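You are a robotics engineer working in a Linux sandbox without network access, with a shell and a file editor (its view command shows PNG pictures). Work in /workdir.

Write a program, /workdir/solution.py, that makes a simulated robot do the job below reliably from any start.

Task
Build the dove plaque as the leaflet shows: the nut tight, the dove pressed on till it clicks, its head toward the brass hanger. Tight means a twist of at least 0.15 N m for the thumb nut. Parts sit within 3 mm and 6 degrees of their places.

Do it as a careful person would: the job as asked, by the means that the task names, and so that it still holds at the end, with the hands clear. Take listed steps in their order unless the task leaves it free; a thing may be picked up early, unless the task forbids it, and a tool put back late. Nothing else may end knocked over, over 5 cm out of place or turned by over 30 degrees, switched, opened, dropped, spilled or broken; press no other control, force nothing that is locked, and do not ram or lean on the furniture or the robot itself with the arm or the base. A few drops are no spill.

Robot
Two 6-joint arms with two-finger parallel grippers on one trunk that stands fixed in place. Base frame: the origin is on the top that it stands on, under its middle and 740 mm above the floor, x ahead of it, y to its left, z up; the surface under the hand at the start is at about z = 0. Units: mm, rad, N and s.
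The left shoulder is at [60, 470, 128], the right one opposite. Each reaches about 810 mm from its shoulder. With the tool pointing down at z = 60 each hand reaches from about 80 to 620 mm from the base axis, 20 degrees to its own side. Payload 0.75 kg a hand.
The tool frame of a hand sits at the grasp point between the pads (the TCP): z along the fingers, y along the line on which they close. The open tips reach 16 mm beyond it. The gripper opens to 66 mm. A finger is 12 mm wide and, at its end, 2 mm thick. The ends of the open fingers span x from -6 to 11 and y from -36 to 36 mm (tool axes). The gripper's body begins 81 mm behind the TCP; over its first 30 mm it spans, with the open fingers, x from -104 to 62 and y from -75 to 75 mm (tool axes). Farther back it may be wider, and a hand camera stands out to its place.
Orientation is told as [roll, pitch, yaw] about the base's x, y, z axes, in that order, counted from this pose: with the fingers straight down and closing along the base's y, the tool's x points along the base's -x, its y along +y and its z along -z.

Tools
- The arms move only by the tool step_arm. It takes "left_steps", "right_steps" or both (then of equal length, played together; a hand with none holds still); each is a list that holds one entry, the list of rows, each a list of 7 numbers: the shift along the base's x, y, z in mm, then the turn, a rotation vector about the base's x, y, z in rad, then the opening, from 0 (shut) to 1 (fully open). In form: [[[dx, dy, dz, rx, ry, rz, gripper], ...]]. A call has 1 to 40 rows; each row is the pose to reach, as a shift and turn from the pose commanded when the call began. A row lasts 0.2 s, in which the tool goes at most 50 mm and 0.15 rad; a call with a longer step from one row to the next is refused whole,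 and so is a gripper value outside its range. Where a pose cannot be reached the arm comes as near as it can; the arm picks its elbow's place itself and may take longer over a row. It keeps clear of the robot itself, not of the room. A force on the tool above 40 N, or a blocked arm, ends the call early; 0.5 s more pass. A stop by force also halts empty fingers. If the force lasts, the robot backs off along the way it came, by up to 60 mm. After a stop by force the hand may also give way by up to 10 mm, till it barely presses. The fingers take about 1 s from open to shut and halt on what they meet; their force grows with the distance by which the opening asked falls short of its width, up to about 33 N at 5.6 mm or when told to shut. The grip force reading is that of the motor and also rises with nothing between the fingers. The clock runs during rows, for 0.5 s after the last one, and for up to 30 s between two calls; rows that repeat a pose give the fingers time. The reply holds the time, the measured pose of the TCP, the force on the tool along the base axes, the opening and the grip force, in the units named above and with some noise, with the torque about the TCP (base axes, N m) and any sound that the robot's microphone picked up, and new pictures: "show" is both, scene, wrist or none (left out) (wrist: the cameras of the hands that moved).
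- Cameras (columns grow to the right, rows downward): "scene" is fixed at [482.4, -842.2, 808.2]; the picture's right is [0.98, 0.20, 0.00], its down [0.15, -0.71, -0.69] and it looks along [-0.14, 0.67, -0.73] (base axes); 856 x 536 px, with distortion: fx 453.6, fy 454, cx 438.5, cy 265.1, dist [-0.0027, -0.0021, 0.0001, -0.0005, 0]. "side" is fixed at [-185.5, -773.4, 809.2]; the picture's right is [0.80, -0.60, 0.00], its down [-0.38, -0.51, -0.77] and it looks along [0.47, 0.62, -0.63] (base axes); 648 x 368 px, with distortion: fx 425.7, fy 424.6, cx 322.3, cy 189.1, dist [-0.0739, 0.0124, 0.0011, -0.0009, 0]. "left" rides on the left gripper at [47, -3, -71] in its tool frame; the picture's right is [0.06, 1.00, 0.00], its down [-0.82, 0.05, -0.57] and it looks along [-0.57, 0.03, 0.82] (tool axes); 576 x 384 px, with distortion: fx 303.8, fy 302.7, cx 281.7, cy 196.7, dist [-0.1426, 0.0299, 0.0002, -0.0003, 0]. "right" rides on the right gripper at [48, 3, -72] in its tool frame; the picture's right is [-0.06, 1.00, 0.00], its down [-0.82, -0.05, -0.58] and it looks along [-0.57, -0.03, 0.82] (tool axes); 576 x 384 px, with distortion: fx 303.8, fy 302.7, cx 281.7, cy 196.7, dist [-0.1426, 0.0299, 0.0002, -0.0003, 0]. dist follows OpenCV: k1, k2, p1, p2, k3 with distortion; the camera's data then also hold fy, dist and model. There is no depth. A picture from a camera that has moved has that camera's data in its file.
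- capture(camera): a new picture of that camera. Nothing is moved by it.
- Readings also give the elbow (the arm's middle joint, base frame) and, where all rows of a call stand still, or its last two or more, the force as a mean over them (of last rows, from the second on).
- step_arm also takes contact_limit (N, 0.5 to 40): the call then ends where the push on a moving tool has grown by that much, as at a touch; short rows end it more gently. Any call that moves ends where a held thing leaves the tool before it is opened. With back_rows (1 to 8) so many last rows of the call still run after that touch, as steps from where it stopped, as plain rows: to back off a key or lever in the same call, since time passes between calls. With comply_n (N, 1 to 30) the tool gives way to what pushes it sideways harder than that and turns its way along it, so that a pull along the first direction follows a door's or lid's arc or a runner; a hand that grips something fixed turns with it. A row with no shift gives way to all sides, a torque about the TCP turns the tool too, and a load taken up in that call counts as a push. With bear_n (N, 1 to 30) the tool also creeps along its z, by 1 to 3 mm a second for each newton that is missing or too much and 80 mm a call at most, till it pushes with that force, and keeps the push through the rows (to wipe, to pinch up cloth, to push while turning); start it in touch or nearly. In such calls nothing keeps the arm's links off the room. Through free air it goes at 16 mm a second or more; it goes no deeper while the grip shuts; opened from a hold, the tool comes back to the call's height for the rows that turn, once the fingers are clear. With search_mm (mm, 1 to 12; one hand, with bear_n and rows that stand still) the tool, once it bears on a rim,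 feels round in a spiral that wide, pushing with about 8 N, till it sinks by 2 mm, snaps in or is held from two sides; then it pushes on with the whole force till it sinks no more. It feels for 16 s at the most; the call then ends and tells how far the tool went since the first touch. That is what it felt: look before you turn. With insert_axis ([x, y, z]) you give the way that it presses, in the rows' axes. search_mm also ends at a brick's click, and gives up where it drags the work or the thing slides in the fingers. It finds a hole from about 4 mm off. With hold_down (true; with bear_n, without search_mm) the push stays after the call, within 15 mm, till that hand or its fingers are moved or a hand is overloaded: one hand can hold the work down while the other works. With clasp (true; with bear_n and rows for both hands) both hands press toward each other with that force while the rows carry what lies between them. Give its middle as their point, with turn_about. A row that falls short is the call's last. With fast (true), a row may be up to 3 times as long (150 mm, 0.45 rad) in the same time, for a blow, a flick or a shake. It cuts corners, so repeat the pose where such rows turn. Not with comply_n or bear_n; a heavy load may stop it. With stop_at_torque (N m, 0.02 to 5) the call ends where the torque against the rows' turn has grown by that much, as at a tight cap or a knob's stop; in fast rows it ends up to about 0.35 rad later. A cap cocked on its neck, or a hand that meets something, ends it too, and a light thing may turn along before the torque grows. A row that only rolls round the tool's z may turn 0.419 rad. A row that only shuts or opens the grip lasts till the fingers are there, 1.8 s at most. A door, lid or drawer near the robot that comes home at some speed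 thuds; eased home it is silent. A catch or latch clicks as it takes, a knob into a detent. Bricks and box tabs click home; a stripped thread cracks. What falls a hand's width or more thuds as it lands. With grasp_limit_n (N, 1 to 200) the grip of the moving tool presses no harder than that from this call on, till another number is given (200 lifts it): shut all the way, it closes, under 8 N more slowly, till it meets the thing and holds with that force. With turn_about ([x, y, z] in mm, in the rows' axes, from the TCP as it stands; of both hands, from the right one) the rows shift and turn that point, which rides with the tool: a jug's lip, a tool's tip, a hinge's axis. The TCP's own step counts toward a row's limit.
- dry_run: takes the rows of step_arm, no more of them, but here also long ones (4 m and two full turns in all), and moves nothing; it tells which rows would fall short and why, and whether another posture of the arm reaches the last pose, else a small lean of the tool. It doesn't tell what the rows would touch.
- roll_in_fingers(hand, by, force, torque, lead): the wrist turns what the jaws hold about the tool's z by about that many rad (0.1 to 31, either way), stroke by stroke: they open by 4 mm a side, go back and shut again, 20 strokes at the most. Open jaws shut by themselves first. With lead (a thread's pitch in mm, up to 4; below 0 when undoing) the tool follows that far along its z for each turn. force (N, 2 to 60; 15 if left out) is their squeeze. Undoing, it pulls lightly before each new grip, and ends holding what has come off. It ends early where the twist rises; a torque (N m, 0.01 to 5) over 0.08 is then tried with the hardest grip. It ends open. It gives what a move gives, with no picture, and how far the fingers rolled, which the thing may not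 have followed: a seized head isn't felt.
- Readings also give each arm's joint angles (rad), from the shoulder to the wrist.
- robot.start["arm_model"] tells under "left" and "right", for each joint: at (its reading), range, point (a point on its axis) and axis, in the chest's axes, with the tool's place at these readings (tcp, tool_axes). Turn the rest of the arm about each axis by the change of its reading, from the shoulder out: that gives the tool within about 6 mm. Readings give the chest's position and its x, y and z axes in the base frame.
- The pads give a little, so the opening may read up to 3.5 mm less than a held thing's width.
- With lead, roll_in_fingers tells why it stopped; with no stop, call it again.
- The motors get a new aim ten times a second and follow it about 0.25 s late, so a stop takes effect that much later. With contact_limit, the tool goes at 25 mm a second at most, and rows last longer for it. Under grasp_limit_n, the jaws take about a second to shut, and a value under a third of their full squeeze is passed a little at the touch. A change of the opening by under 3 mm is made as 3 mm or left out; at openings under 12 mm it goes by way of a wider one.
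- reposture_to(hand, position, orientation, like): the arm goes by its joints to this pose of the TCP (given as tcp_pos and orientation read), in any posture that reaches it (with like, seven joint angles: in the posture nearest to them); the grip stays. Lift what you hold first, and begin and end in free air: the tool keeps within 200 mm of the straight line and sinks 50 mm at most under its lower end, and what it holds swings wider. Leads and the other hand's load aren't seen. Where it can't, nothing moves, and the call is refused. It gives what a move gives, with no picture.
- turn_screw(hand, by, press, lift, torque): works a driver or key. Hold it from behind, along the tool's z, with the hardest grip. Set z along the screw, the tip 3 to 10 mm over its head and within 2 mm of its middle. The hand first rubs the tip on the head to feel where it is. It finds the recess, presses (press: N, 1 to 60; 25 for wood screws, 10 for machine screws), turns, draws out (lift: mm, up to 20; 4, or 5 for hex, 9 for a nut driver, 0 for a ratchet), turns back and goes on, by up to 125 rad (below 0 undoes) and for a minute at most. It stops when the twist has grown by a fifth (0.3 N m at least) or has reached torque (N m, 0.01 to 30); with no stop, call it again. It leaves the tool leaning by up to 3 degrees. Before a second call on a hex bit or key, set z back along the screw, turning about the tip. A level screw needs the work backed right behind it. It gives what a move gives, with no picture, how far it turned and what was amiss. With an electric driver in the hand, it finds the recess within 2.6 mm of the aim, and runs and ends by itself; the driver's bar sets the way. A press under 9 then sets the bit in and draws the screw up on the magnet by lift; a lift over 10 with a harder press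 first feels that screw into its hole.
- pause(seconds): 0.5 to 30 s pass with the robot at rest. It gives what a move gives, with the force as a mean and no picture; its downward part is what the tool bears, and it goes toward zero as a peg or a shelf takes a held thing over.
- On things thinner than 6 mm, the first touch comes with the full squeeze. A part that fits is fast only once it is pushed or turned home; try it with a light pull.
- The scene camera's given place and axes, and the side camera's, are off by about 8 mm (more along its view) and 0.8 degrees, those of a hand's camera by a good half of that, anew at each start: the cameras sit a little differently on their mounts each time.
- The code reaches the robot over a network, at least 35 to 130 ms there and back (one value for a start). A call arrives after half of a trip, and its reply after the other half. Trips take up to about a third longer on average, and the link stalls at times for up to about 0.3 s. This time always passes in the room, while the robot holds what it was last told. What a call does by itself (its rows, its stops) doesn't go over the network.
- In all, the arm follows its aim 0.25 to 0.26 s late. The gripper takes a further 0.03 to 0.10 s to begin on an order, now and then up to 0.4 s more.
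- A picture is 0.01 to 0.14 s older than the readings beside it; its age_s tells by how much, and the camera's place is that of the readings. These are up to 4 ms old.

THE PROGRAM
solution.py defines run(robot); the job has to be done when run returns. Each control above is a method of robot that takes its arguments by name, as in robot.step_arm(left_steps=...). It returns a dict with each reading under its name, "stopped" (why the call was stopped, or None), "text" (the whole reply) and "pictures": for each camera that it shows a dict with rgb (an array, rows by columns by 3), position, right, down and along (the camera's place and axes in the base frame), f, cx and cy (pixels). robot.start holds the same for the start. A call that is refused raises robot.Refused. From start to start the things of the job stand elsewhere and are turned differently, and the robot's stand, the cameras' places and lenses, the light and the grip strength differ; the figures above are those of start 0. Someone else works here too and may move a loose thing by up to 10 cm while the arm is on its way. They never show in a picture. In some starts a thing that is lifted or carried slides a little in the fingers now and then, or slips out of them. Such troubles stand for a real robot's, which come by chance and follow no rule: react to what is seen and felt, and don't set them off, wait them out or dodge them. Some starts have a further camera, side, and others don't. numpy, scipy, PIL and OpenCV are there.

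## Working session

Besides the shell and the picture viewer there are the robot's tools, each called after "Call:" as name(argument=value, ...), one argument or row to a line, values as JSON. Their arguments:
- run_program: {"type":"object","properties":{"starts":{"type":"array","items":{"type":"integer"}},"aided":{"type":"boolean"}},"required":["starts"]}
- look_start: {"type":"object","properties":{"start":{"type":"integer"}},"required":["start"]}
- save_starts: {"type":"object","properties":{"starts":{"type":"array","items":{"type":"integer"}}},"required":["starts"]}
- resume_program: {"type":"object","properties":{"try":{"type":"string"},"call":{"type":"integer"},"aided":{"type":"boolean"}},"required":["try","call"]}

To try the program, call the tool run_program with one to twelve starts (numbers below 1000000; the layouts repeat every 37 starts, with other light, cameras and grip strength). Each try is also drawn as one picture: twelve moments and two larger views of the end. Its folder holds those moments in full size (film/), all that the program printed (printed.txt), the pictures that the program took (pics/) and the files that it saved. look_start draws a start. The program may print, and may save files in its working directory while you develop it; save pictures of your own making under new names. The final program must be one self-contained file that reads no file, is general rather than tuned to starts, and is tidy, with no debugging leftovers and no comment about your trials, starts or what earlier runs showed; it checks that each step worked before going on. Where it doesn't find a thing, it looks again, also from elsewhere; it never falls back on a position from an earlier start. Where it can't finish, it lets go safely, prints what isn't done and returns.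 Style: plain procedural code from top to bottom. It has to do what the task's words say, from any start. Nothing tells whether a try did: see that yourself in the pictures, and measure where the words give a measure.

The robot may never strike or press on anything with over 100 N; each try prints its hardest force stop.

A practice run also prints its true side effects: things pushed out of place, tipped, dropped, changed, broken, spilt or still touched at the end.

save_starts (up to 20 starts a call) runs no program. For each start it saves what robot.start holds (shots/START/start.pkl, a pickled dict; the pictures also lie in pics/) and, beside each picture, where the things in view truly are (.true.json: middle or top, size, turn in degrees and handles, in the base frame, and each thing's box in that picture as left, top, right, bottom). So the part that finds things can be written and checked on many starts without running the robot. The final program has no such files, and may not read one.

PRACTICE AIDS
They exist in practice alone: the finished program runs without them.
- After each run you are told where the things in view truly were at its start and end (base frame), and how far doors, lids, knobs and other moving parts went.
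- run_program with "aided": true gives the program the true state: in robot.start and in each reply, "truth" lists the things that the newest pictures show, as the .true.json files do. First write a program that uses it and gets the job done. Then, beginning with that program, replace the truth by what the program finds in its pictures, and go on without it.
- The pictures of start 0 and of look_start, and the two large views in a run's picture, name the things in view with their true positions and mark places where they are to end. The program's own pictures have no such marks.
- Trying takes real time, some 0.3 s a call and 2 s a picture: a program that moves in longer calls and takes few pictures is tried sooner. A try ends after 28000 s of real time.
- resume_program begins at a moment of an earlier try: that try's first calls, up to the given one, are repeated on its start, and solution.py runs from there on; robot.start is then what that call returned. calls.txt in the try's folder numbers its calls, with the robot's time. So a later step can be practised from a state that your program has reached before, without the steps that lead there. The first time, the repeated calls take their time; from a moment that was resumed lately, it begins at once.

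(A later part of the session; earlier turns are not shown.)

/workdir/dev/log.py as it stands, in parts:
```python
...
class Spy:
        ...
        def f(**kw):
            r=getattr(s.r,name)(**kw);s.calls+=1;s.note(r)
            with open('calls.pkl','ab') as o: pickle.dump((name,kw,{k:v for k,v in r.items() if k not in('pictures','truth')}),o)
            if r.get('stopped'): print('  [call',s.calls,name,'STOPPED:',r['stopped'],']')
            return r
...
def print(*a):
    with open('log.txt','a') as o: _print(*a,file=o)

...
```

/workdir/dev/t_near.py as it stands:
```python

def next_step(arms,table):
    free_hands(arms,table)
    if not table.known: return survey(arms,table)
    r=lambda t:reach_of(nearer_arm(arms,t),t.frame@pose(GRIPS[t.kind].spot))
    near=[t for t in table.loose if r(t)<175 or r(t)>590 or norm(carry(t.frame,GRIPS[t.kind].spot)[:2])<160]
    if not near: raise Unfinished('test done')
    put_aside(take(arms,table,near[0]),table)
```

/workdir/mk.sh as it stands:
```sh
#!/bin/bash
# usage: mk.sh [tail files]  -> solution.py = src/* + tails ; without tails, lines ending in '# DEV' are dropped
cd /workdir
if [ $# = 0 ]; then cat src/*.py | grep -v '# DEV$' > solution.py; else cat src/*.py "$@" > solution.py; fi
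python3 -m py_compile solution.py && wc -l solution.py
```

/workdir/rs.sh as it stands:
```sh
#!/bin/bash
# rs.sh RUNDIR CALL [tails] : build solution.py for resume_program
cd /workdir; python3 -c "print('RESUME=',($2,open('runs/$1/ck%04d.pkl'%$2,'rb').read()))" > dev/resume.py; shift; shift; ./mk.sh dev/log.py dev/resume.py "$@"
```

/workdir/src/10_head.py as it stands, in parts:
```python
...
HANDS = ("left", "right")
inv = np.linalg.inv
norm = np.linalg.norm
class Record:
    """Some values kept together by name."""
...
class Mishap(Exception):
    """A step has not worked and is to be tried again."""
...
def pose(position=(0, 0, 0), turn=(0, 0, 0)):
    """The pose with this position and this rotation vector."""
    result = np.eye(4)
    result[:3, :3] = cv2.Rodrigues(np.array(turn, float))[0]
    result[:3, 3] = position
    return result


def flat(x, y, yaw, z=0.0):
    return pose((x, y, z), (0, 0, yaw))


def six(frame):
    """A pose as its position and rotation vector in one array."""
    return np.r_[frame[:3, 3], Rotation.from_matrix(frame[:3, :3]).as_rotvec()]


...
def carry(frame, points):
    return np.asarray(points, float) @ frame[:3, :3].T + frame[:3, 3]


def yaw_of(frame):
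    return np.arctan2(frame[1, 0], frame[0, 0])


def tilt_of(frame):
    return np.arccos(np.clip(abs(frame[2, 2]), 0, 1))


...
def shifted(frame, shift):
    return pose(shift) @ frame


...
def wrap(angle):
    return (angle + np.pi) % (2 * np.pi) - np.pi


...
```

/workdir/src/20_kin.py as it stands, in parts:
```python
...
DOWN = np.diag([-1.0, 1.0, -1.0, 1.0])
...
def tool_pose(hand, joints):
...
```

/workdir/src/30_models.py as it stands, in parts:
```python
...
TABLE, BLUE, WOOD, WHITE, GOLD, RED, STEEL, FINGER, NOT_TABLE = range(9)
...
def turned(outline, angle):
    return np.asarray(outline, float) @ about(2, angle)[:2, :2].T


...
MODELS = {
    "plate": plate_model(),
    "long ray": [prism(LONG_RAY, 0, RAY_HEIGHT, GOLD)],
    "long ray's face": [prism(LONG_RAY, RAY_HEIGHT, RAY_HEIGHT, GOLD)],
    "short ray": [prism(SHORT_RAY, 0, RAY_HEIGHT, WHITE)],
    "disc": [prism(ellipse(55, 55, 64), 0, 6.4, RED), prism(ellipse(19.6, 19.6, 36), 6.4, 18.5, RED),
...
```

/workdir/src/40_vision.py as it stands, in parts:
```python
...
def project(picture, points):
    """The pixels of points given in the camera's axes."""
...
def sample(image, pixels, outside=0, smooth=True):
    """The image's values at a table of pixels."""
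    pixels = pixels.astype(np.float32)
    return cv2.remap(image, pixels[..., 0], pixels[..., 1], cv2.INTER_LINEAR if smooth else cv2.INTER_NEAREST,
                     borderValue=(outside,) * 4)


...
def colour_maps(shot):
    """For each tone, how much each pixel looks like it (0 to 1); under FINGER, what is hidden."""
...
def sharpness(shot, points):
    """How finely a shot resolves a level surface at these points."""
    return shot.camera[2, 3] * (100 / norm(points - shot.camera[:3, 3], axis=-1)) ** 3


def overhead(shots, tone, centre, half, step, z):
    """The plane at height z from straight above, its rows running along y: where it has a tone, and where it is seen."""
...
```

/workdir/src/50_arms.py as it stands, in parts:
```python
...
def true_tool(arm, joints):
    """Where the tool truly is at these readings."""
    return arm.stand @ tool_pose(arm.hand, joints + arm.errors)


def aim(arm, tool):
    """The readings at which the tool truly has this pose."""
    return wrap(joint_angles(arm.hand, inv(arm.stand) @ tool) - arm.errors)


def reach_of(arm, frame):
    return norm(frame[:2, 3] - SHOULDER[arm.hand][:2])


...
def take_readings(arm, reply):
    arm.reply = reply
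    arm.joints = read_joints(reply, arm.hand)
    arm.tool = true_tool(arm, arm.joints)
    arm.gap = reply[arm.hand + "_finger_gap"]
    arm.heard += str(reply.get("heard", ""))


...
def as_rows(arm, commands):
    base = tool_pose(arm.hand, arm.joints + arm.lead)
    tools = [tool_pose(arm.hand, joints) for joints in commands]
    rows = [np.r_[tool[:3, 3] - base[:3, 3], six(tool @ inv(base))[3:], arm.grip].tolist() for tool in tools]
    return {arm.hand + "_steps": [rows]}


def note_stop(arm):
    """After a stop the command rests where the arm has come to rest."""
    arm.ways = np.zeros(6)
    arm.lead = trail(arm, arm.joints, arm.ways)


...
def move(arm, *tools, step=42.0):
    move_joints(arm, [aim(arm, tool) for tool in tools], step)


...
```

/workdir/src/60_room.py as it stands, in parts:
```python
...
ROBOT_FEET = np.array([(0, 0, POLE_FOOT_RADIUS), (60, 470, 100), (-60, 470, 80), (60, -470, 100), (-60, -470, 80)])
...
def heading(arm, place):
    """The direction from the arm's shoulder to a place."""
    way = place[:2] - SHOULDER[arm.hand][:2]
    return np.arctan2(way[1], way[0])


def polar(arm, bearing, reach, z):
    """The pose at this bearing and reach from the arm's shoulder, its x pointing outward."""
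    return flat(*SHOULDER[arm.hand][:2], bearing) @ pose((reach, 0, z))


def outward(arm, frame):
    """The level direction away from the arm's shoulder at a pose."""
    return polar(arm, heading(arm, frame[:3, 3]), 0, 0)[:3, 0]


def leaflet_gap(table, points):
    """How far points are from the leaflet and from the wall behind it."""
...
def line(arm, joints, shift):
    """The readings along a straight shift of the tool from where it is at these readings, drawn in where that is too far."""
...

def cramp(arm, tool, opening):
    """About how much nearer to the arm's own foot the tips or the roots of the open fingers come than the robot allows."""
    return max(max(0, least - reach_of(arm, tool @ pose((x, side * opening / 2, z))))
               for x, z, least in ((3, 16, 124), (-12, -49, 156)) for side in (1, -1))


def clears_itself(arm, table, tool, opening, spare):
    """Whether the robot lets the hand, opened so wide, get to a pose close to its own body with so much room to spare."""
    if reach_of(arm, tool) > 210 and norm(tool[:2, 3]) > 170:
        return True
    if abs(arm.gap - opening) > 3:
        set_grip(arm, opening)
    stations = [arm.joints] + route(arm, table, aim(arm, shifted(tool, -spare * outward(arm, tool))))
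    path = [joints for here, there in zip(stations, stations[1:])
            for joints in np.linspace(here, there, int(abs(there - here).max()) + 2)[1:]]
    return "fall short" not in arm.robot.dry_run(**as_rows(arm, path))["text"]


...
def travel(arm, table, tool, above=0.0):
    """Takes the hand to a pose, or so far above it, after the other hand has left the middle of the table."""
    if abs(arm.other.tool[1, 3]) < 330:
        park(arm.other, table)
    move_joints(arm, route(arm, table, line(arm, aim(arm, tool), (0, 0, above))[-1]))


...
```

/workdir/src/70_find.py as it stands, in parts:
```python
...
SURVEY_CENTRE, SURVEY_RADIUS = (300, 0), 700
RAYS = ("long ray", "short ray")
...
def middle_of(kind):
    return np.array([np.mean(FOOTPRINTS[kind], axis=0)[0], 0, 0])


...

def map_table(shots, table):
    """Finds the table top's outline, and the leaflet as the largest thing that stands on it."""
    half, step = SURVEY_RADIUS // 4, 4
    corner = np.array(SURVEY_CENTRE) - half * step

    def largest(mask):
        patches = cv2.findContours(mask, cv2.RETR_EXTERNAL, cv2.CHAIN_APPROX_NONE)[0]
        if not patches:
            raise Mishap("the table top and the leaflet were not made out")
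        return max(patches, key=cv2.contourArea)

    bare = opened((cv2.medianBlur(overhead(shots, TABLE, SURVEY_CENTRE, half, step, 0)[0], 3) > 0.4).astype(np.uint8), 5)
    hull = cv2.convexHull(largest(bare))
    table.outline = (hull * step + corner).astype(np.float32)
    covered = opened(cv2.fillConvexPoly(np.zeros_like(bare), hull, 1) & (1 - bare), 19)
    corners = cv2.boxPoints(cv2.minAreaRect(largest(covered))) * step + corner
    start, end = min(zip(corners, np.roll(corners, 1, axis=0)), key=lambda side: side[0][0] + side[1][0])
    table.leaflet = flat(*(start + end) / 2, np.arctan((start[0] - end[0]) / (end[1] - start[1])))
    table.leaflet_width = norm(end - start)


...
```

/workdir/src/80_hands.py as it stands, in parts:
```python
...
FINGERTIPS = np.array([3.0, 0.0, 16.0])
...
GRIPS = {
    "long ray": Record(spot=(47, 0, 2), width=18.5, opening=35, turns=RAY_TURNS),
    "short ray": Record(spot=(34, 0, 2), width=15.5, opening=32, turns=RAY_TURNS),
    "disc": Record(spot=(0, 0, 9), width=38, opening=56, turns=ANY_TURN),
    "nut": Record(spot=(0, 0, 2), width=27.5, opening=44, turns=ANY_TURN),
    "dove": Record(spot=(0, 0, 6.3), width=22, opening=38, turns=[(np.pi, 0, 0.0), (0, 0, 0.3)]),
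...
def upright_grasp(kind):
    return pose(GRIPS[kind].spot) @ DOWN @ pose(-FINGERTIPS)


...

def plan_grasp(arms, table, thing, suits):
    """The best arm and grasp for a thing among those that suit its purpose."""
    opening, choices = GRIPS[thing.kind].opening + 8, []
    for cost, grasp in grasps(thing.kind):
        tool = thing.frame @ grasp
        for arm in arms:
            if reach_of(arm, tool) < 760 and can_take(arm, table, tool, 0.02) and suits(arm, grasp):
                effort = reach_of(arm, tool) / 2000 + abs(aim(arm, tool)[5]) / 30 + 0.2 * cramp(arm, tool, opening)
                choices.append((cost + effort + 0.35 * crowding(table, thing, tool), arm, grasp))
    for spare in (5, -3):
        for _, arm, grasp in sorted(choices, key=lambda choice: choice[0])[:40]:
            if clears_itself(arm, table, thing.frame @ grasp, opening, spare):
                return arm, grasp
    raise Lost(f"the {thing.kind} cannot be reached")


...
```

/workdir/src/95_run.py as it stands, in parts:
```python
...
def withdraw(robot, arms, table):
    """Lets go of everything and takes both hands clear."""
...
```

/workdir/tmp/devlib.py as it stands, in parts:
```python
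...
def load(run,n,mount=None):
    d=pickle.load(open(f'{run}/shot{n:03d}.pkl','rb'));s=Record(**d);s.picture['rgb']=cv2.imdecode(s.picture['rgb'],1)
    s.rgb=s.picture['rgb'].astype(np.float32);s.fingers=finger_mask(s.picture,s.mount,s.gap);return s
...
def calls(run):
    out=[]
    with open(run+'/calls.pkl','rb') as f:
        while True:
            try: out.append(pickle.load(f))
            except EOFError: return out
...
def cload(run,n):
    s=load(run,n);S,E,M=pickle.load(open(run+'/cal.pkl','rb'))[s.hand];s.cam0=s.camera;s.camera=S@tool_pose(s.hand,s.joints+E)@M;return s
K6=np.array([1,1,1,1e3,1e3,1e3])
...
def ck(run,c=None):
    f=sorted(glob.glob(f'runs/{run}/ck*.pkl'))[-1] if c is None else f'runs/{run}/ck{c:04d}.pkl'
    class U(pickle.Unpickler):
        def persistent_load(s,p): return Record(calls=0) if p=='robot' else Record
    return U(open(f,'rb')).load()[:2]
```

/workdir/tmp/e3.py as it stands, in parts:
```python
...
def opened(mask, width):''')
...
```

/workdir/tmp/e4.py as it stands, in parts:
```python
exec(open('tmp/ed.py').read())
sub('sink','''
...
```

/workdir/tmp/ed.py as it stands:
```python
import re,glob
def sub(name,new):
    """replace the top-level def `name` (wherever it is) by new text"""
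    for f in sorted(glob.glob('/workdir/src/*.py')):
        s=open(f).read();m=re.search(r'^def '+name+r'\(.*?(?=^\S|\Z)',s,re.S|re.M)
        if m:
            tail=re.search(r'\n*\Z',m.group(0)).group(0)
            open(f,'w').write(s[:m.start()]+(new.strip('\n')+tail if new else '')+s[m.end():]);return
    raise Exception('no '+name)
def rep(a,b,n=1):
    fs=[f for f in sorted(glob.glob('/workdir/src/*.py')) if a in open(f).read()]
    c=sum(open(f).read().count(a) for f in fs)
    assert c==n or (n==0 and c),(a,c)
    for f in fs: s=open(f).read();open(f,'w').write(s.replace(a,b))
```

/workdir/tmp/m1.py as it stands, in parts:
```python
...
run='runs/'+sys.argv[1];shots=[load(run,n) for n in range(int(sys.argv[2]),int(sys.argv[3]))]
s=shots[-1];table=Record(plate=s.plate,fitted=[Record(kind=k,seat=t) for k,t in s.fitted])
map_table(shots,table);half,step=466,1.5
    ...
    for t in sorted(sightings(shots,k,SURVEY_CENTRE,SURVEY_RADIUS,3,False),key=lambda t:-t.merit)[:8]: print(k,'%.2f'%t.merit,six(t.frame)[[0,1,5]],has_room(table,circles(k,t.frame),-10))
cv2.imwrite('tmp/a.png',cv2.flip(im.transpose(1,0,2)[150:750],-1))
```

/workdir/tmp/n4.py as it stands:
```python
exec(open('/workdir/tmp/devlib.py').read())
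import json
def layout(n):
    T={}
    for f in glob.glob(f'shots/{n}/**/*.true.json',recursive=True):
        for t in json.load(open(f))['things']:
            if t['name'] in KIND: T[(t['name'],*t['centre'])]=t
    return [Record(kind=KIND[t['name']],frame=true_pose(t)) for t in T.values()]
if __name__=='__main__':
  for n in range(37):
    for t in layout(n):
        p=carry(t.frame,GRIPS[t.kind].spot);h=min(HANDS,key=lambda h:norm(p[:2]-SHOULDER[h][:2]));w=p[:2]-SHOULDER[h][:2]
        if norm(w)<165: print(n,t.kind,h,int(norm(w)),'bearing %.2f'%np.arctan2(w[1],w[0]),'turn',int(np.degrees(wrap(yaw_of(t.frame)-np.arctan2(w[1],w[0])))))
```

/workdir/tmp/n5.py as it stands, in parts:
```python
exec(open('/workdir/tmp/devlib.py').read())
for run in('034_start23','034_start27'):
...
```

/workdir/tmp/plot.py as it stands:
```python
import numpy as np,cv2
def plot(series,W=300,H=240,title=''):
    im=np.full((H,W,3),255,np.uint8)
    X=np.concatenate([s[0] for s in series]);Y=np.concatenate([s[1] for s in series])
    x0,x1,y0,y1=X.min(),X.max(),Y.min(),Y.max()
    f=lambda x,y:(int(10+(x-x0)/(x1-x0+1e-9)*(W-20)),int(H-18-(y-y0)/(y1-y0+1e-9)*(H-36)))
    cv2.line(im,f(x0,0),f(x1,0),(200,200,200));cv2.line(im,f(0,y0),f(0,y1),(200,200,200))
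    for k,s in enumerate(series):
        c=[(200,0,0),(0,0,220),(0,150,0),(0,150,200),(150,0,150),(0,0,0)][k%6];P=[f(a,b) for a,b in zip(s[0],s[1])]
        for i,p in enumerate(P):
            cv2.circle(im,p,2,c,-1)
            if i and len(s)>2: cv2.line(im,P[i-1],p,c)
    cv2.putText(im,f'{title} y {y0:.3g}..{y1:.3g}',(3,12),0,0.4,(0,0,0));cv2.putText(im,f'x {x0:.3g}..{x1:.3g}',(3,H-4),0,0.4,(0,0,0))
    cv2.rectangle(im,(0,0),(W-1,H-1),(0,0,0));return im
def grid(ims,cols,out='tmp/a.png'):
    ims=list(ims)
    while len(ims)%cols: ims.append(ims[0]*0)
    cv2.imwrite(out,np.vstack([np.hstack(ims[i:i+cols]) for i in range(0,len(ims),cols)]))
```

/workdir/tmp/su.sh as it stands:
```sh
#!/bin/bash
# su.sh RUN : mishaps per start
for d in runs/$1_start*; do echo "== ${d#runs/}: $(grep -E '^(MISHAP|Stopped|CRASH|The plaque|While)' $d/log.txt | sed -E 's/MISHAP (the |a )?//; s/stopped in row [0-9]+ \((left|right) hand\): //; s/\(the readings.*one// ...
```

```bash
cd /workdir && python3 - <<'E'
s=open('tmp/m1.py').read()
s=s.replace("s=shots[-1];table=Record(plate=s.plate,fitted=[Record(kind=k,seat=t) for k,t in s.fitted])","""s=shots[-1];table=Record(plate=s.plate,fitted=[Record(kind=k,seat=t) for k,t in s.fitted or []])
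arms,t1=ck(sys.argv[1],min(c for c in [int(f[-8:-4]) for f in glob.glob(run+'/ck*.pkl')] if c>=s.call));table.plate=t1.plate
for s in shots: a=arms[HANDS.index(s.hand)];s.camera=true_tool(a,s.joints)@a.mount""")
s=s.replace("cv2.imwrite(","[cv2.circle(im,tuple(to(c).tolist()),int(c[2]/step),(0,0,255)) for c in ROBOT_FEET]\ncv2.imwrite(").replace('[150:750]','[120:750]')
open('tmp/m1.py','w').write(s)
E
python3 tmp/m1.py 034_start23 2 16 'short ray'
```

```text
short ray 0.94 [ 138.7  -266.84    2.9 ] True
short ray 0.93 [ 175.96 -247.28   -0.81] True
short ray 0.89 [135.79  64.74  -1.56] True
short ray 0.88 [ 409.34 -217.56   -1.9 ] False
short ray 0.85 [ 140.05 -125.07    2.47] True
short ray 0.82 [ 189.55 -371.18    3.02] True
short ray 0.78 [231.54 143.74   1.84] True
short ray 0.73 [201.65 332.57  -0.57] True
```

View /workdir/tmp/a.png

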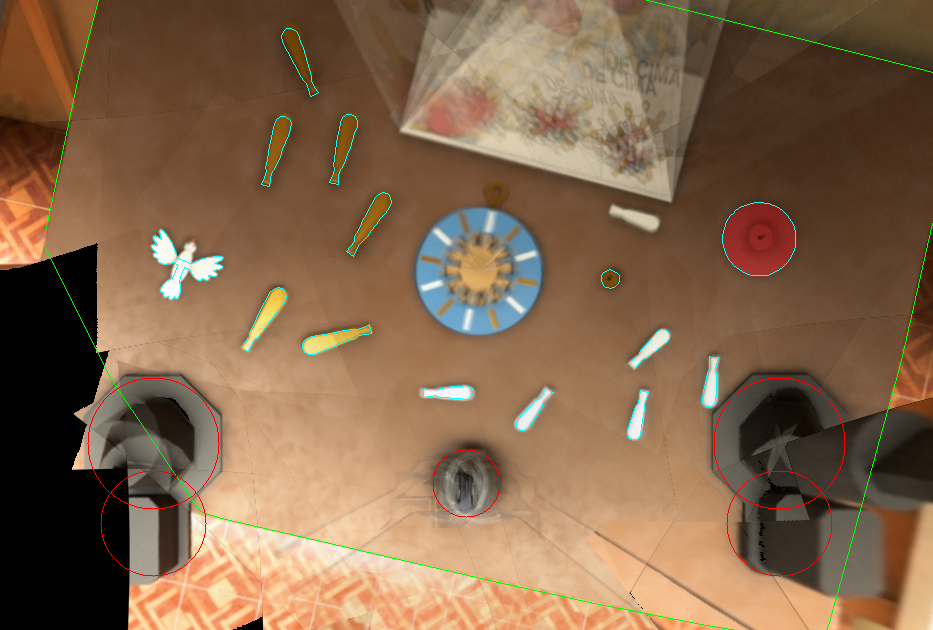

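```bash
cd /workdir && cat > tmp/e.py <<'E'
exec(open('tmp/ed.py').read())
sub('map_table','''
def front_edge(points):
    """The straight edge of an outline that faces the robot, as a pose at its middle and its length."""
    def line_at(yaw):
        depths = turned(points, -yaw)[:, 0]
        fronts = depths.min() + np.arange(0, 140, 2)
        counts = (abs(depths - fronts[:, None]) < 4).sum(axis=1)
        return counts.max(), yaw, fronts[counts.argmax()]

    _, yaw, front = max(line_at(yaw) for yaw in np.radians(np.arange(-44, 44, 0.5)))
    depths, along = turned(points, -yaw).T
    along = along[abs(depths - front - 20) < 20]
    return flat(0, 0, yaw) @ pose((front, (along.min() + along.max()) / 2, 0)), np.ptp(along)


def map_table(shots, table):
    """Finds the table top's outline, and the leaflet as the largest thing that stands on it."""
    half, step = SURVEY_RADIUS // 4, 4
    corner = np.array(SURVEY_CENTRE) - half * step

    def largest(mask):
        patches = cv2.findContours(mask, cv2.RETR_EXTERNAL, cv2.CHAIN_APPROX_NONE)[0]
        if not patches:
            raise Mishap("the table top and the leaflet were not made out")
        return max(patches, key=cv2.contourArea)

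    bare = opened((cv2.medianBlur(overhead(shots, TABLE, SURVEY_CENTRE, half, step, 0)[0], 3) > 0.4).astype(np.uint8), 5)
    hull = cv2.convexHull(largest(bare))
    table.outline = (hull * step + corner).astype(np.float32)
    covered = opened(cv2.fillConvexPoly(np.zeros_like(bare), hull, 1) & (1 - bare), 19)
    table.leaflet, table.leaflet_width = front_edge(largest(covered)[:, 0] * step + corner)
''')
E
python3 tmp/e.py; cat > tmp/lf.py <<'E'
exec(open('/workdir/tmp/devlib.py').read())
seen=set();ims=[]
for run in sorted(glob.glob('runs/'+sys.argv[1]))[::-1]:
    n=int(run.split('start')[1])
    if n in seen or not glob.glob(run+'/shot015.pkl') or not glob.glob(run+'/shot002.pkl'): continue
    try:
        if glob.glob(run+'/cal.pkl'): shots=[cload(run,k) for k in range(2,16)];old=None
        else:
            shots=[load(run,k) for k in range(2,16)];arms,old=ck(run[5:],sorted(int(f[-8:-4]) for f in glob.glob(run+'/ck*.pkl'))[1])
            for s in shots: a=arms[HANDS.index(s.hand)];s.camera=true_tool(a,s.joints)@a.mount
    except Exception as e: continue
    seen.add(n);t=Record();map_table(shots,t)
    print(n,six(t.leaflet)[[0,1,5]],int(t.leaflet_width),*((six(inv(t.leaflet)@old.leaflet)[[0,1,5]],int(old.leaflet_width)) if old else ()))
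    x,y=np.meshgrid(np.arange(100,-100,-3),np.arange(330,-330,-3),indexing='ij');P=carry(t.leaflet,np.dstack([x,y,0*x]));M=np.zeros((*x.shape,3));W=np.zeros(x.shape)
    for s in shots:
        p=carry(inv(s.camera),P).astype(np.float32);px=project(s.picture,p);w=((1-sample(colour_maps(s)[FINGER],px,outside=1))*(p[...,2]>20)*sharpness(s,P));M+=w[...,None]*sample(s.rgb,px);W+=w
    im=(M/(W[...,None]+1e-6)).astype(np.uint8)[...,::-1].copy();cv2.line(im,(110-int(t.leaflet_width/6),33),(110+int(t.leaflet_width/6),33),(0,255,0));cv2.putText(im,str(n),(2,12),0,.4,(0,255,255));ims.append(im)
ims+=[0*ims[0]]*(-len(ims)%5);cv2.imwrite('tmp/a.png',np.vstack([np.hstack(ims[i:i+5]) for i in range(0,len(ims),5)]))
E
python3 tmp/lf.py '0[123]*'
```

```text
30 [614.92 -68.45   0.07] 437 [-4.02 -0.34  0.  ] 447
3 [520.09  56.04   0.22] 434 [-4.02 -3.12 -0.01] 448
27 [476.81  34.63  -0.13] 432 [-4.43 -2.49  0.01] 439
23 [ 468.54 -101.35   -0.25] 435 [-49.36  -0.19   0.01] 436
20 [ 423.22 -211.95   -0.13] 437 [-7.77 -2.09  0.02] 451
4 [ 528.85 -147.11   -0.18] 434 [-3.62  1.81 -0.  ] 447
17 [ 540.64 -121.84   -0.06] 433 [-9.37  2.48 -0.02] 444
2 [526.32  30.99   0.14] 437 [-3.24  0.16 -0.  ] 441
6 [588.37 -45.93   0.06] 433 [-3.99  2.59  0.  ] 447
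5 [425.1    7.38  -0.53] 435 [-4.68  1.38 -0.01] 437
21 [567.62 -82.71  -0.24] 441 [-3.79 -1.7   0.01] 446
12 [524.34 -28.36  -0.12] 436 [-4.35 -0.17 -0.  ] 442
10 [566.23 -52.73   0.25] 440 [-20.51  -1.06   0.01] 443
1 [580.6  -16.97   0.16] 439 [-4.71 -3.15  0.02] 451
7 [584.82  -5.83   0.12] 440 [-3.6   2.78 -0.01] 454
0 [570.34  65.87  -0.18] 441 [-6.57 -1.57  0.02] 442
58 [567.04 -83.31  -0.23] 440
47 [568.   -53.11   0.26] 439
46 [536.83  76.8    0.23] 436
45 [593.09  17.42  -0.21] 438
44 [587.81  -4.52   0.14] 437
43 [588.94 -45.9    0.06] 433
42 [426.36   6.94  -0.55] 436
41 [ 529.84 -146.97   -0.19] 436
40 [519.27  53.47   0.21] 435
39 [528.99  31.09   0.16] 431
38 [582.67 -15.28   0.16] 435
37 [571.11  66.39  -0.19] 442
```

View /workdir/tmp/a.png

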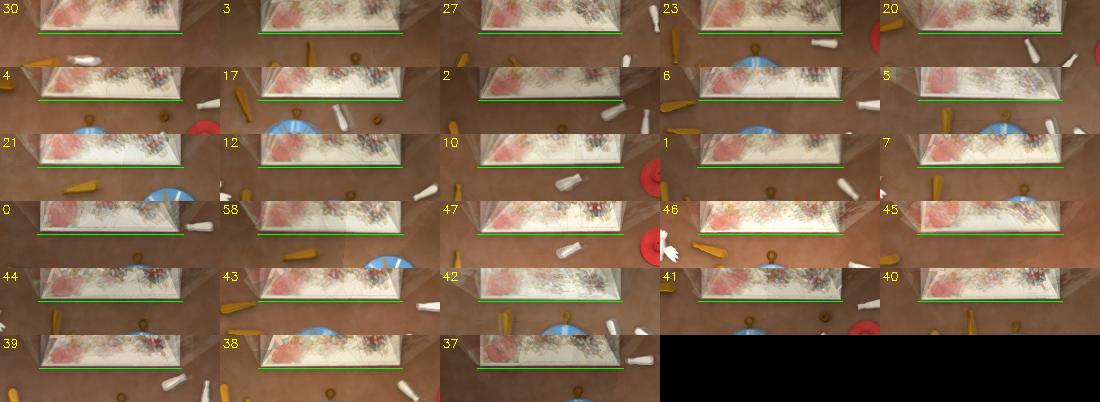

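```bash
cd /workdir && sed -i 's/np.arange(-44, 44, 0.5)/np.arange(-60, 60, 0.5)/' src/70_find.py && cat > tmp/pg.py <<'E'
exec(open('/workdir/tmp/n4.py').read().split("if __name__")[0])
seen=set()
clears_itself=lambda *a:True
for run in sorted(glob.glob('runs/'+sys.argv[1]))[::-1]:
    n=int(run.split('start')[1])%37
    if n in seen: continue
    try: arms,t=ck(run[5:],sorted(int(f[-8:-4]) for f in glob.glob(run+'/ck*.pkl'))[1]);assert not t.fitted;shots=[load(run,k) for k in range(2,16)]
    except Exception: continue
    seen.add(n)
    for s in shots: a=arms[HANDS.index(s.hand)];s.camera=true_tool(a,s.joints)@a.mount
    map_table(shots,t);t.loose=[x for x in layout(n) if x.kind!='plate'];o=[]
    for x in layout(n):
        try:
            a,g=plan_grasp(arms,t,x,lambda a,g:True);d=six(inv(upright_grasp(x.kind)@pose(FINGERTIPS))@g@pose(FINGERTIPS))
            if tilt_of(g)>.2 or (x.kind in RAYS and norm(d)>.2): o.append(f"{x.kind[:5]} r{reach_of(a,x.frame@g):.0f} lf{leaflet_gap(t,(x.frame@g)[None,:3,3])[0]:.0f} tilt{tilt_of(g):.1f} al{d[0]:.0f} tn{d[5]:.1f} cr{cramp(a,x.frame@g,GRIPS[x.kind].opening+8):.0f}")
        except Lost as e: o.append(str(e).upper())
    print(n,'; '.join(o))
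E
python3 tmp/pg.py '0[23]*'
```

```text
30 short r178 lf416 tilt0.0 al25 tn-3.1 cr0; short r650 lf89 tilt0.5 al-0 tn0.0 cr0
3 short r152 lf375 tilt0.5 al25 tn-3.0 cr0
27 long  r146 lf380 tilt0.5 al0 tn0.1 cr1; short r147 lf380 tilt0.5 al25 tn-3.0 cr0
23 long  r593 lf145 tilt0.0 al25 tn0.0 cr0; short r158 lf191 tilt0.0 al25 tn-3.1 cr2
20 long  r178 lf366 tilt0.0 al25 tn-3.1 cr0; short r192 lf191 tilt0.0 al25 tn0.0 cr0; nut r133 lf178 tilt0.3 al0 tn1.9 cr0
4 long  r633 lf141 tilt0.7 al-0 tn-0.1 cr0
17 short r154 lf276 tilt0.7 al-0 tn0.1 cr0
2 
6 
5 
21 long  r630 lf78 tilt0.3 al0 tn0.0 cr0; short r142 lf294 tilt0.3 al0 tn0.1 cr0
12 
10 
1 
```

```bash
cd /workdir && ./mk.sh dev/log.py dev/t_near.py
```

```text
2112 solution.py
```

Call:
run_program(
  starts=[27,3],
  aided=true,
)

```text
start 27: the program ran to its end; ended at 586 s after 1264 calls; force stops 0; side effects: none; picture: runs/035_start27/film.png
truly, at the start (base frame, mm): back plate middle [236.0, -13.0, 31.0], turned -102.0 degrees; long ray middle [48.0, 105.0, 6.0], turned -145.0 degrees; long ray middle [80.0, 329.0, 6.0], turned -26.0 degrees; long ray middle [235.0, 318.0, 6.0], turned 1.0 degrees; long ray middle [369.0, 138.0, 6.0], turned -150.0 degrees; long ray middle [401.0, 325.0, 6.0], turned -36.0 degrees; long ray middle [281.0, 254.0, 6.0], turned 177.0 degrees; short ray middle [340.0, -177.0, 6.0], turned -18.0 degrees; short ray middle [-44.0, -158.0, 6.0], turned -52.0 degrees; short ray middle [325.0, -451.0, 6.0], turned 83.0 degrees; short ray middle [252.0, -186.0, 6.0], turned 105.0 degrees; short ray middle [33.0, -346.0, 6.0], turned -11.0 degrees; short ray middle [472.0, -285.0, 6.0], turned 2.0 degrees; clamp disc middle [209.0, -371.0, 9.0],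 turned 97.0 degrees; thumb nut middle [160.0, -248.0, 6.0], turned -113.0 degrees; wooden dove middle [446.0, 464.0, 9.0], turned 23.0 degrees
truly, at the end (base frame, mm): back plate middle [236.0, -13.0, 31.0], turned -102.0 degrees; long ray middle [65.0, 212.0, 6.0], turned 139.0 degrees; long ray middle [131.0, 249.0, 6.0], turned -27.0 degrees; long ray middle [235.0, 318.0, 6.0], turned 1.0 degrees; long ray middle [369.0, 138.0, 6.0], turned -150.0 degrees; long ray middle [401.0, 325.0, 6.0], turned -36.0 degrees; long ray middle [281.0, 254.0, 6.0], turned 177.0 degrees; short ray middle [340.0, -177.0, 6.0], turned -18.0 degrees; short ray middle [-44.0, -158.0, 6.0], turned -52.0 degrees; short ray middle [325.0, -451.0, 6.0], turned 83.0 degrees; short ray middle [252.0, -186.0, 6.0], turned 105.0 degrees; short ray middle [33.0, -346.0, 6.0], turned -11.0 degrees; short ray middle [472.0, -285.0, 6.0], turned 2.0 degrees; clamp disc middle [209.0, -371.0, 9.0], turned 97.0 degrees; thumb nut middle [160.0, -248.0, 6.0], turned -113.0 degrees; wooden dove middle [446.0, 464.0, 9.0], turned 23.0 degrees

start 3: the program ran to its end; ended at 212 s after 111 calls; force stops 0; side effects: none; picture: runs/035_start3/film.png
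truly, at the start (base frame, mm): back plate middle [371.0, -60.0, 31.0], turned -76.0 degrees; long ray middle [346.0, 133.0, 6.0], turned 5.0 degrees; long ray middle [126.0, 149.0, 6.0], turned -27.0 degrees; long ray middle [431.0, 95.0, 6.0], turned -164.0 degrees; long ray middle [163.0, -53.0, 6.0], turned -107.0 degrees; long ray middle [353.0, 192.0, 6.0], turned 10.0 degrees; long ray middle [300.0, 282.0, 6.0], turned -1.0 degrees; short ray middle [210.0, -216.0, 6.0], turned -58.0 degrees; short ray middle [421.0, -196.0, 6.0], turned 2.0 degrees; short ray middle [354.0, -498.0, 6.0], turned 137.0 degrees; short ray middle [181.0, -421.0, 6.0], turned -94.0 degrees; short ray middle [282.0, -341.0, 6.0], turned -15.0 degrees; short ray middle [379.0, -336.0, 6.0], turned 83.0 degrees; clamp disc middle [661.0, -425.0, 9.0], turned 24.0 degrees; thumb nut middle [448.0, -448.0, 6.0], turned 8.0 degrees; wooden dove middle [103.0, 303.0, 9.0], turned -149.0 degrees
truly, at the end (base frame, mm): back plate middle [371.0, -60.0, 31.0], turned -76.0 degrees; long ray middle [346.0, 133.0, 6.0], turned 5.0 degrees; long ray middle [126.0, 149.0, 6.0], turned -27.0 degrees; long ray middle [431.0, 95.0, 6.0], turned -164.0 degrees; long ray middle [163.0, -53.0, 6.0], turned -107.0 degrees; long ray middle [353.0, 192.0, 6.0], turned 10.0 degrees; long ray middle [300.0, 282.0, 6.0], turned -1.0 degrees; short ray middle [210.0, -216.0, 6.0], turned -58.0 degrees; short ray middle [421.0, -196.0, 6.0], turned 2.0 degrees; short ray middle [354.0, -498.0, 6.0], turned 137.0 degrees; short ray middle [282.0, -402.0, 6.0], turned -27.0 degrees; short ray middle [282.0, -341.0, 6.0], turned -15.0 degrees; short ray middle [379.0, -336.0, 6.0], turned 83.0 degrees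; clamp disc middle [574.0, -434.0, 9.0], turned 27.0 degrees; thumb nut middle [448.0, -448.0, 6.0], turned 8.0 degrees; wooden dove middle [319.0, 384.0, 9.0], turned -108.0 degrees
```

```bash
cd /workdir && tmp/su.sh 035 | cut -c1-200; cat > tmp/n6.py <<'E'
exec(open('/workdir/tmp/devlib.py').read())
C=calls('runs/035_start27');D=[(i,c) for i,c in enumerate(C) if c[0]=='dry_run' and 'right_steps' in c[1]]
for i,c in D[:6]+D[40:52]: print(i,len(c[1]['right_steps'][0]),c[2]['text'][28:150])
E
python3 tmp/n6.py
```

```text
== 035_start27: short cannot be reached@172;short cannot be reached@281;short cannot be reached@390;short cannot be reached@499;short cannot be reached@608;short cannot be reached@717;short cannot be 
== 035_start3: Stopped, because test done. ;
93 4  row 3, 4 (row 3: the arm would meet the robot's body; short by 44.0 mm and 0.0 rad; no clear posture reaches the last pos
94 4  row 3, 4 (row 3: the arm would meet the robot's body; short by 43.0 mm and 0.0 rad; no clear posture reaches the last pos
95 4  row 3, 4 (row 3: the arm would meet the robot's body; short by 40.0 mm and 0.0 rad; no clear posture reaches the last pos
96 4  row 3, 4 (row 3: the arm would meet the robot's body; short by 34.0 mm and 0.0 rad; no clear posture reaches the last pos
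97 4  row 2, 3, 4 (row 2: the arm would meet the robot's body; short by 10.0 mm and 0.122 rad; no clear posture reaches the las
98 4  row 3, 4 (row 3: the arm would meet the robot's body; short by 38.0 mm and 0.0 rad; no clear posture reaches the last pos
133 4  row 3, 4 (row 3: the arm would meet the robot's body; short by 41.0 mm and 0.0 rad; no clear posture reaches the last pos
134 4  row 3, 4 (row 3: the arm would meet the robot's body; short by 40.0 mm and 0.0 rad; no clear posture reaches the last pos
135 4  row 3, 4 (row 3: the arm would meet the robot's body; short by 36.0 mm and 0.0 rad; no clear posture reaches the last pos
136 4  row 3, 4 (row 3: the arm would meet the robot's body; short by 30.0 mm and 0.0 rad; no clear posture reaches the last pos
137 4  row 3, 4 (row 3: the arm would meet the robot's body; short by 41.0 mm and 0.0 rad; no clear posture reaches the last pos
138 4  row 3, 4 (row 3: the arm would meet the robot's body; short by 34.0 mm and 0.0 rad; no clear posture reaches the last pos
139 4  row 3, 4 (row 3: the arm would meet the robot's body; short by 29.0 mm and 0.0 rad; no clear posture reaches the last pos
140 5  row 4, 5 (row 4: the arm would meet the robot's body; short by 32.0 mm and 0.0 rad; no clear posture reaches the last pos
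141 5  row 4, 5 (row 4: the arm would meet the robot's body; short by 33.0 mm and 0.0 rad; another posture of the arm reaches th
142 4  row 3, 4 (row 3: the arm would meet the robot's body; short by 31.0 mm and 0.0 rad; no clear posture reaches the last pos
143 4  row 3, 4 (row 3: the arm would meet the robot's body; short by 37.0 mm and 0.0 rad; no clear posture reaches the last pos
144 4  row 3, 4 (row 3: the arm would meet the robot's body; short by 27.0 mm and 0.0 rad; another posture of the arm reaches th
```

```bash
cd /workdir && cat > tmp/n6.py <<'E'
exec(open('/workdir/tmp/devlib.py').read())
arms,table=ck('035_start27',172);a=arms[1];print(a.errors*1000,six(a.stand))
t=min(table.loose,key=lambda t:reach_of(a,t.frame));k=[0]
def clears_itself(arm,table,tool,o,sp):
    T=tool_pose('right',aim(arm,tool));k[0]+=1
    if k[0]<13: print('tips %.0f true %.0f'%(reach_of(arm,T@pose(FINGERTIPS)),reach_of(arm,tool@pose(FINGERTIPS))),'lean %.2f'%-(T[:3,2]@outward(arm,T)),'turn %.2f'%wrap(yaw_of(T@DOWN)-heading(arm,T[:3,3])),'bearing %.2f'%heading(arm,T[:3,3]),'cramp %.0f'%cramp(arm,T,40),aim(arm,tool))
    return k[0]>13
plan_grasp(arms,table,t,lambda a,g:True)
E
python3 tmp/n6.py
```

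```text
[ 18.72  -6.07  -5.68 -40.37 -26.24   9.29] [-1.78 -0.89 -1.75 -0.    0.01  0.  ]
tips 125 true 137 lean 0.34 turn 0.92 bearing 2.00 cramp 14 [ 2.36 -0.08  2.59 -0.26  1.13 -0.38]
tips 125 true 137 lean 0.44 turn 0.91 bearing 2.01 cramp 14 [ 2.43  0.09  2.5  -0.29  1.25 -0.28]
tips 126 true 137 lean 0.44 turn 1.00 bearing 2.00 cramp 13 [ 2.25 -0.03  2.53 -0.18  1.18 -0.58]
tips 128 true 137 lean 0.44 turn 1.01 bearing 2.00 cramp 10 [ 2.03 -0.09  2.54 -0.03  1.15 -0.91]
tips 125 true 137 lean 0.35 turn 0.78 bearing 2.01 cramp 15 [ 2.53  0.06  2.54 -0.35  1.24 -0.09]
tips 126 true 137 lean 0.53 turn 1.04 bearing 2.01 cramp 13 [ 2.35  0.12  2.46 -0.23  1.29 -0.46]
tips 127 true 137 lean 0.54 turn 1.08 bearing 2.01 cramp 12 [ 2.17  0.03  2.47 -0.12  1.25 -0.75]
tips 127 true 137 lean 0.61 turn -1.95 bearing 1.99 cramp 12 [ 2.26  0.14  2.42 -0.19  1.36  2.5 ]
tips 117 true 125 lean 0.67 turn -2.60 bearing 1.82 cramp 13 [ 1.91  0.11  2.44 -0.06  1.34  2.83]
tips 129 true 137 lean 0.36 turn 0.97 bearing 1.99 cramp 9 [ 1.91 -0.16  2.58  0.06  1.09 -1.06]
tips 127 true 137 lean 0.33 turn 0.97 bearing 2.00 cramp 12 [ 2.12 -0.18  2.6  -0.1   1.07 -0.74]
tips 127 true 137 lean 0.62 turn 1.16 bearing 2.02 cramp 12 [ 2.28  0.16  2.41 -0.18  1.35 -0.63]
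```

```bash
cd /workdir && cat > tmp/e.py <<'E'
exec(open('tmp/ed.py').read())
sub('cramp','''
def cramp(arm, tool, opening):
    """About how much nearer to the arm's own foot the tips or the roots of the open fingers come than the robot allows."""
    as_read = tool_pose(arm.hand, aim(arm, tool))
    return max(max(0, least - reach_of(arm, as_read @ pose((x, side * opening / 2, z))))
               for x, z, least in ((3, 16, 124), (-12, -49, 156)) for side in (1, -1))
''')
rep('def clears_itself(arm, table, tool, opening, spare):','def clears_itself(arm, table, tool, opening):')
rep('body with so much room to spare','body with a little room to spare')
rep('-spare * outward','-5 * outward')
rep('''    for spare in (5, -3):
        for _, arm, grasp in sorted(choices, key=lambda choice: choice[0])[:40]:
            if clears_itself(arm, table, thing.frame @ grasp, opening, spare):
                return arm, grasp
''','''    for _, arm, grasp in sorted(choices, key=lambda choice: choice[0])[:25]:
        if clears_itself(arm, table, thing.frame @ grasp, opening):
            return arm, grasp
    for arm in arms:
        if reach_of(arm, thing.frame) < 240:
            draw_out(arm, table, thing)
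''')
rep('''def plan_grasp(arms, table, thing, suits):
    """The best arm and grasp for a thing among those that suit its purpose."""''','''def draw_out(arm, table, thing):
    """Draws a thing away from the arm's own foot, with the fingertips resting on it."""
    middle = thing.frame @ pose(middle_of(thing.kind))
    top = max(part.top for part in MODELS[thing.kind])
    touch = polar(arm, heading(arm, middle[:3, 3]), reach_of(arm, middle), top + 4)
    way = [touch @ pose((out, 0, up), (0, 0.9, 0)) @ DOWN @ pose(-FINGERTIPS)
           for out, up in ((60, 50), (0, 10), (0, -6), (70, -6), (70, 20))]
    arm.grip = 0.05
    travel(arm, table, way[0])
    move(arm, *way[1:], step=4)


def plan_grasp(arms, table, thing, suits):
    """The best arm and grasp for a thing among those that suit its purpose; if it lies too cramped, it is drawn out."""''')
E
python3 tmp/e.py; grep CK runs/035_start27/log.txt | head -5; ./rs.sh 035_start27 91 dev/t_near.py
```

```text
CK 0 0 t 0.0
CK 61 0 t 130.3
CK 77 0 t 165.5
CK 91 0 t 185.8
CK 172 0 t 187.3
2128 solution.py
```

Call:
resume_program(
  try="035_start27",
  call=91,
  aided=true,
)

```text
start 27: the program ran to its end; ended at 293 s after 105 calls; force stops 1, the hardest at 40 N; side effects: none; picture: runs/036_start27/film.png
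truly, at the start (base frame, mm): back plate middle [236.0, -13.0, 31.0], turned -102.0 degrees; long ray middle [48.0, 105.0, 6.0], turned -145.0 degrees; long ray middle [80.0, 329.0, 6.0], turned -26.0 degrees; long ray middle [235.0, 318.0, 6.0], turned 1.0 degrees; long ray middle [369.0, 138.0, 6.0], turned -150.0 degrees; long ray middle [401.0, 325.0, 6.0], turned -36.0 degrees; long ray middle [281.0, 254.0, 6.0], turned 177.0 degrees; short ray middle [340.0, -177.0, 6.0], turned -18.0 degrees; short ray middle [-44.0, -158.0, 6.0], turned -52.0 degrees; short ray middle [325.0, -451.0, 6.0], turned 83.0 degrees; short ray middle [252.0, -186.0, 6.0], turned 105.0 degrees; short ray middle [33.0, -346.0, 6.0], turned -11.0 degrees; short ray middle [472.0, -285.0, 6.0], turned 2.0 degrees; clamp disc middle [209.0, -371.0, 9.0], turned 97.0 degrees; thumb nut middle [160.0, -248.0, 6.0], turned -113.0 degrees; wooden dove middle [446.0, 464.0, 9.0], turned 23.0 degrees
truly, at the end (base frame, mm): back plate middle [236.0, -13.0, 31.0], turned -102.0 degrees; long ray middle [65.0, 212.0, 6.0], turned 139.0 degrees; long ray middle [131.0, 249.0, 6.0], turned -27.0 degrees; long ray middle [235.0, 318.0, 6.0], turned 1.0 degrees; long ray middle [369.0, 138.0, 6.0], turned -150.0 degrees; long ray middle [401.0, 325.0, 6.0], turned -36.0 degrees; long ray middle [281.0, 254.0, 6.0], turned 177.0 degrees; short ray middle [340.0, -177.0, 6.0], turned -18.0 degrees; short ray middle [10.0, -210.0, 6.0], turned -34.0 degrees; short ray middle [325.0, -451.0, 6.0], turned 83.0 degrees; short ray middle [252.0, -186.0, 6.0], turned 105.0 degrees; short ray middle [30.0, -280.0, 6.0], turned -9.0 degrees; short ray middle [472.0, -285.0, 6.0], turned 2.0 degrees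; clamp disc middle [209.0, -371.0, 9.0], turned 97.0 degrees; thumb nut middle [160.0, -248.0, 6.0], turned -113.0 degrees; wooden dove middle [446.0, 464.0, 9.0], turned 23.0 degrees
```

```bash
cd /workdir && cut -c1-150 runs/036_start27/log.txt | grep -v survey; cat tmp/cl.py | head -20; python3 tmp/cl.py runs/036_start27 26 31
```

```text
CK 91 0 t 185.8
  [call 120 step_arm STOPPED: stopped in row 28 (right hand): the force on the tool passed its limit at 40 N (the readings are from after the stop); t
MISHAP the right arm was stopped: stopped in row 28 (right hand): the force on the tool passed its limit at 40 N (the readings are from after the stop
CK 120 0 t 199.9
MISHAP the short ray cannot be reached call 149
CK 149 0 t 216.3
  plate 41 share 0.99 n 1277 [13.69  0.55 -0.88 -2.64 -0.17 -0.14]
CK 178 0 t 252.7
take short ray right [-85.14 -58.22   0.14   0.     0.    -0.89] [ 0.03 -0.42  0.    0.    0.    0.14] call 180
  see short ray 46 share 0.95 n 83 [-0.25 -0.56  0.41 -0.08 -0.47  3.03]
  fingers [np.float64(17.5), np.float64(17.5)]
  down [ 0.67 -0.13 -0.23] reach 402 4.8
  gap 15.2 [ 0.55 -0.03 -0.73]
  aside short ray [ -17.11 -189.42    0.      0.      0.     -0.64]
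CK 194 0 t 285.2
Stopped, because test done. Not done: 6 x long ray to be put on; 6 x short ray to be put on; 1 x disc to be put on; 1 x nut to be put on; 1 x dove to 
exec(open('/workdir/tmp/devlib.py').read())
# cl.py RUN a b : calls
C=calls(sys.argv[1])
for i in range(int(sys.argv[2]),min(len(C),int(sys.argv[3])+1)):
    n,kw,r=C[i];h=kw.get('hand') or kw.get('camera') or [k[:-6] for k in kw if k.endswith('_steps')][0]
    if h+'_tcp_pos' not in r: print(i,n,h);continue
    f=lambda v,d=0:' '.join(f'{x:.{d}f}' for x in v)
    print(i,n[:4],h[0],len(kw.get(h+'_steps',[[]])[0]),'t%.0f'%r['clock'],'p',f(r[h+'_tcp_pos'],1),'| q',f(read_joints(r,h),2),'| F',f(r[h+'_contact_force']),'| M',f(r[h+'_moment'],2),'| g',r[h+'_finger_gap'],(r['stopped'] or '')[:60])
26 dry_run right
27 step l 7 t190 p 232.7 357.4 171.1 | q -0.62 -0.48 2.22 0.04 1.41 0.02 | F 8 -6 4 | M -0.33 -0.27 0.02 | g 27.2 
28 step r 14 t194 p 17.4 -276.8 73.7 | q 1.75 0.28 2.05 0.03 1.74 -0.01 | F 0 4 6 | M -0.36 -0.05 -0.05 | g 4.0 
29 step r 40 t200 p 28.5 -333.8 30.3 | q 1.75 0.26 2.31 0.03 1.49 -0.02 | F -2 6 5 | M 1.33 0.36 -0.07 | g 4.0 stopped in row 28 (right hand): the force on the tool passed
30 step r 1 t201 p 28.6 -333.7 30.0 | q 1.75 0.26 2.31 0.03 1.49 -0.02 | F -1 9 3 | M 0.71 0.33 -0.08 | g 40.0 
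31 dry_run right
```

```bash
cd /workdir && cat > tmp/e.py <<'E'
exec(open('tmp/ed.py').read())
sub('draw_out','''
def draw_out(arm, table, thing):
    """Draws a thing away from the arm's own foot, with the fingertips resting lightly on it."""
    middle = thing.frame @ pose(middle_of(thing.kind))
    over = polar(arm, heading(arm, middle[:3, 3]), reach_of(arm, middle), max(part.top for part in MODELS[thing.kind]) + 10)
    tool = over @ pose(turn=(0, 0.9, 0)) @ DOWN @ pose(-FINGERTIPS)
    arm.grip = 0.05
    travel(arm, table, shifted(tool, over[:3, :3] @ (60, 0, 40)))
    move(arm, tool, step=8)
    command = arm.joints + arm.lead
    path = [command] * 10 + [line(arm, command, out * over[:3, 0])[-1] for out in range(3, 70, 3)]
    take_readings(arm, arm.robot.step_arm(**as_rows(arm, path), bear_n=3, insert_axis=[0, 0, -1]))
    note_stop(arm)
''')
E
python3 tmp/e.py; cat > dev/t_one.py <<'E'

def finish(robot,arms,table):
    try: next_step(arms,table)
    except Mishap as e: print('MISHAP',e)
    withdraw(robot,arms,table)
E
./rs.sh 035_start27 91 dev/t_near.py dev/t_one.py
```

```text
2135 solution.py
```

Call:
resume_program(
  try="035_start27",
  call=91,
  aided=true,
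)

```text
start 27: the program ran to its end; ended at 208 s after 31 calls; force stops 0; side effects: none; picture: runs/037_start27/film.png
truly, at the start (base frame, mm): back plate middle [236.0, -13.0, 31.0], turned -102.0 degrees; long ray middle [48.0, 105.0, 6.0], turned -145.0 degrees; long ray middle [80.0, 329.0, 6.0], turned -26.0 degrees; long ray middle [235.0, 318.0, 6.0], turned 1.0 degrees; long ray middle [369.0, 138.0, 6.0], turned -150.0 degrees; long ray middle [401.0, 325.0, 6.0], turned -36.0 degrees; long ray middle [281.0, 254.0, 6.0], turned 177.0 degrees; short ray middle [340.0, -177.0, 6.0], turned -18.0 degrees; short ray middle [-44.0, -158.0, 6.0], turned -52.0 degrees; short ray middle [325.0, -451.0, 6.0], turned 83.0 degrees; short ray middle [252.0, -186.0, 6.0], turned 105.0 degrees; short ray middle [33.0, -346.0, 6.0], turned -11.0 degrees; short ray middle [472.0, -285.0, 6.0], turned 2.0 degrees; clamp disc middle [209.0, -371.0, 9.0], turned 97.0 degrees; thumb nut middle [160.0, -248.0, 6.0], turned -113.0 degrees; wooden dove middle [446.0, 464.0, 9.0], turned 23.0 degrees
truly, at the end (base frame, mm): back plate middle [236.0, -13.0, 31.0], turned -102.0 degrees; long ray middle [65.0, 212.0, 6.0], turned 139.0 degrees; long ray middle [131.0, 249.0, 6.0], turned -27.0 degrees; long ray middle [235.0, 318.0, 6.0], turned 1.0 degrees; long ray middle [369.0, 138.0, 6.0], turned -150.0 degrees; long ray middle [401.0, 325.0, 6.0], turned -36.0 degrees; long ray middle [281.0, 254.0, 6.0], turned 177.0 degrees; short ray middle [340.0, -177.0, 6.0], turned -18.0 degrees; short ray middle [-59.0, -100.0, 6.0], turned -48.0 degrees; short ray middle [325.0, -451.0, 6.0], turned 83.0 degrees; short ray middle [252.0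, -186.0, 6.0], turned 105.0 degrees; short ray middle [30.0, -281.0, 6.0], turned -8.0 degrees; short ray middle [472.0, -285.0, 6.0], turned 2.0 degrees; clamp disc middle [209.0, -371.0, 9.0], turned 97.0 degrees; thumb nut middle [160.0, -248.0, 6.0], turned -113.0 degrees; wooden dove middle [446.0, 464.0, 9.0], turned 23.0 degrees
```

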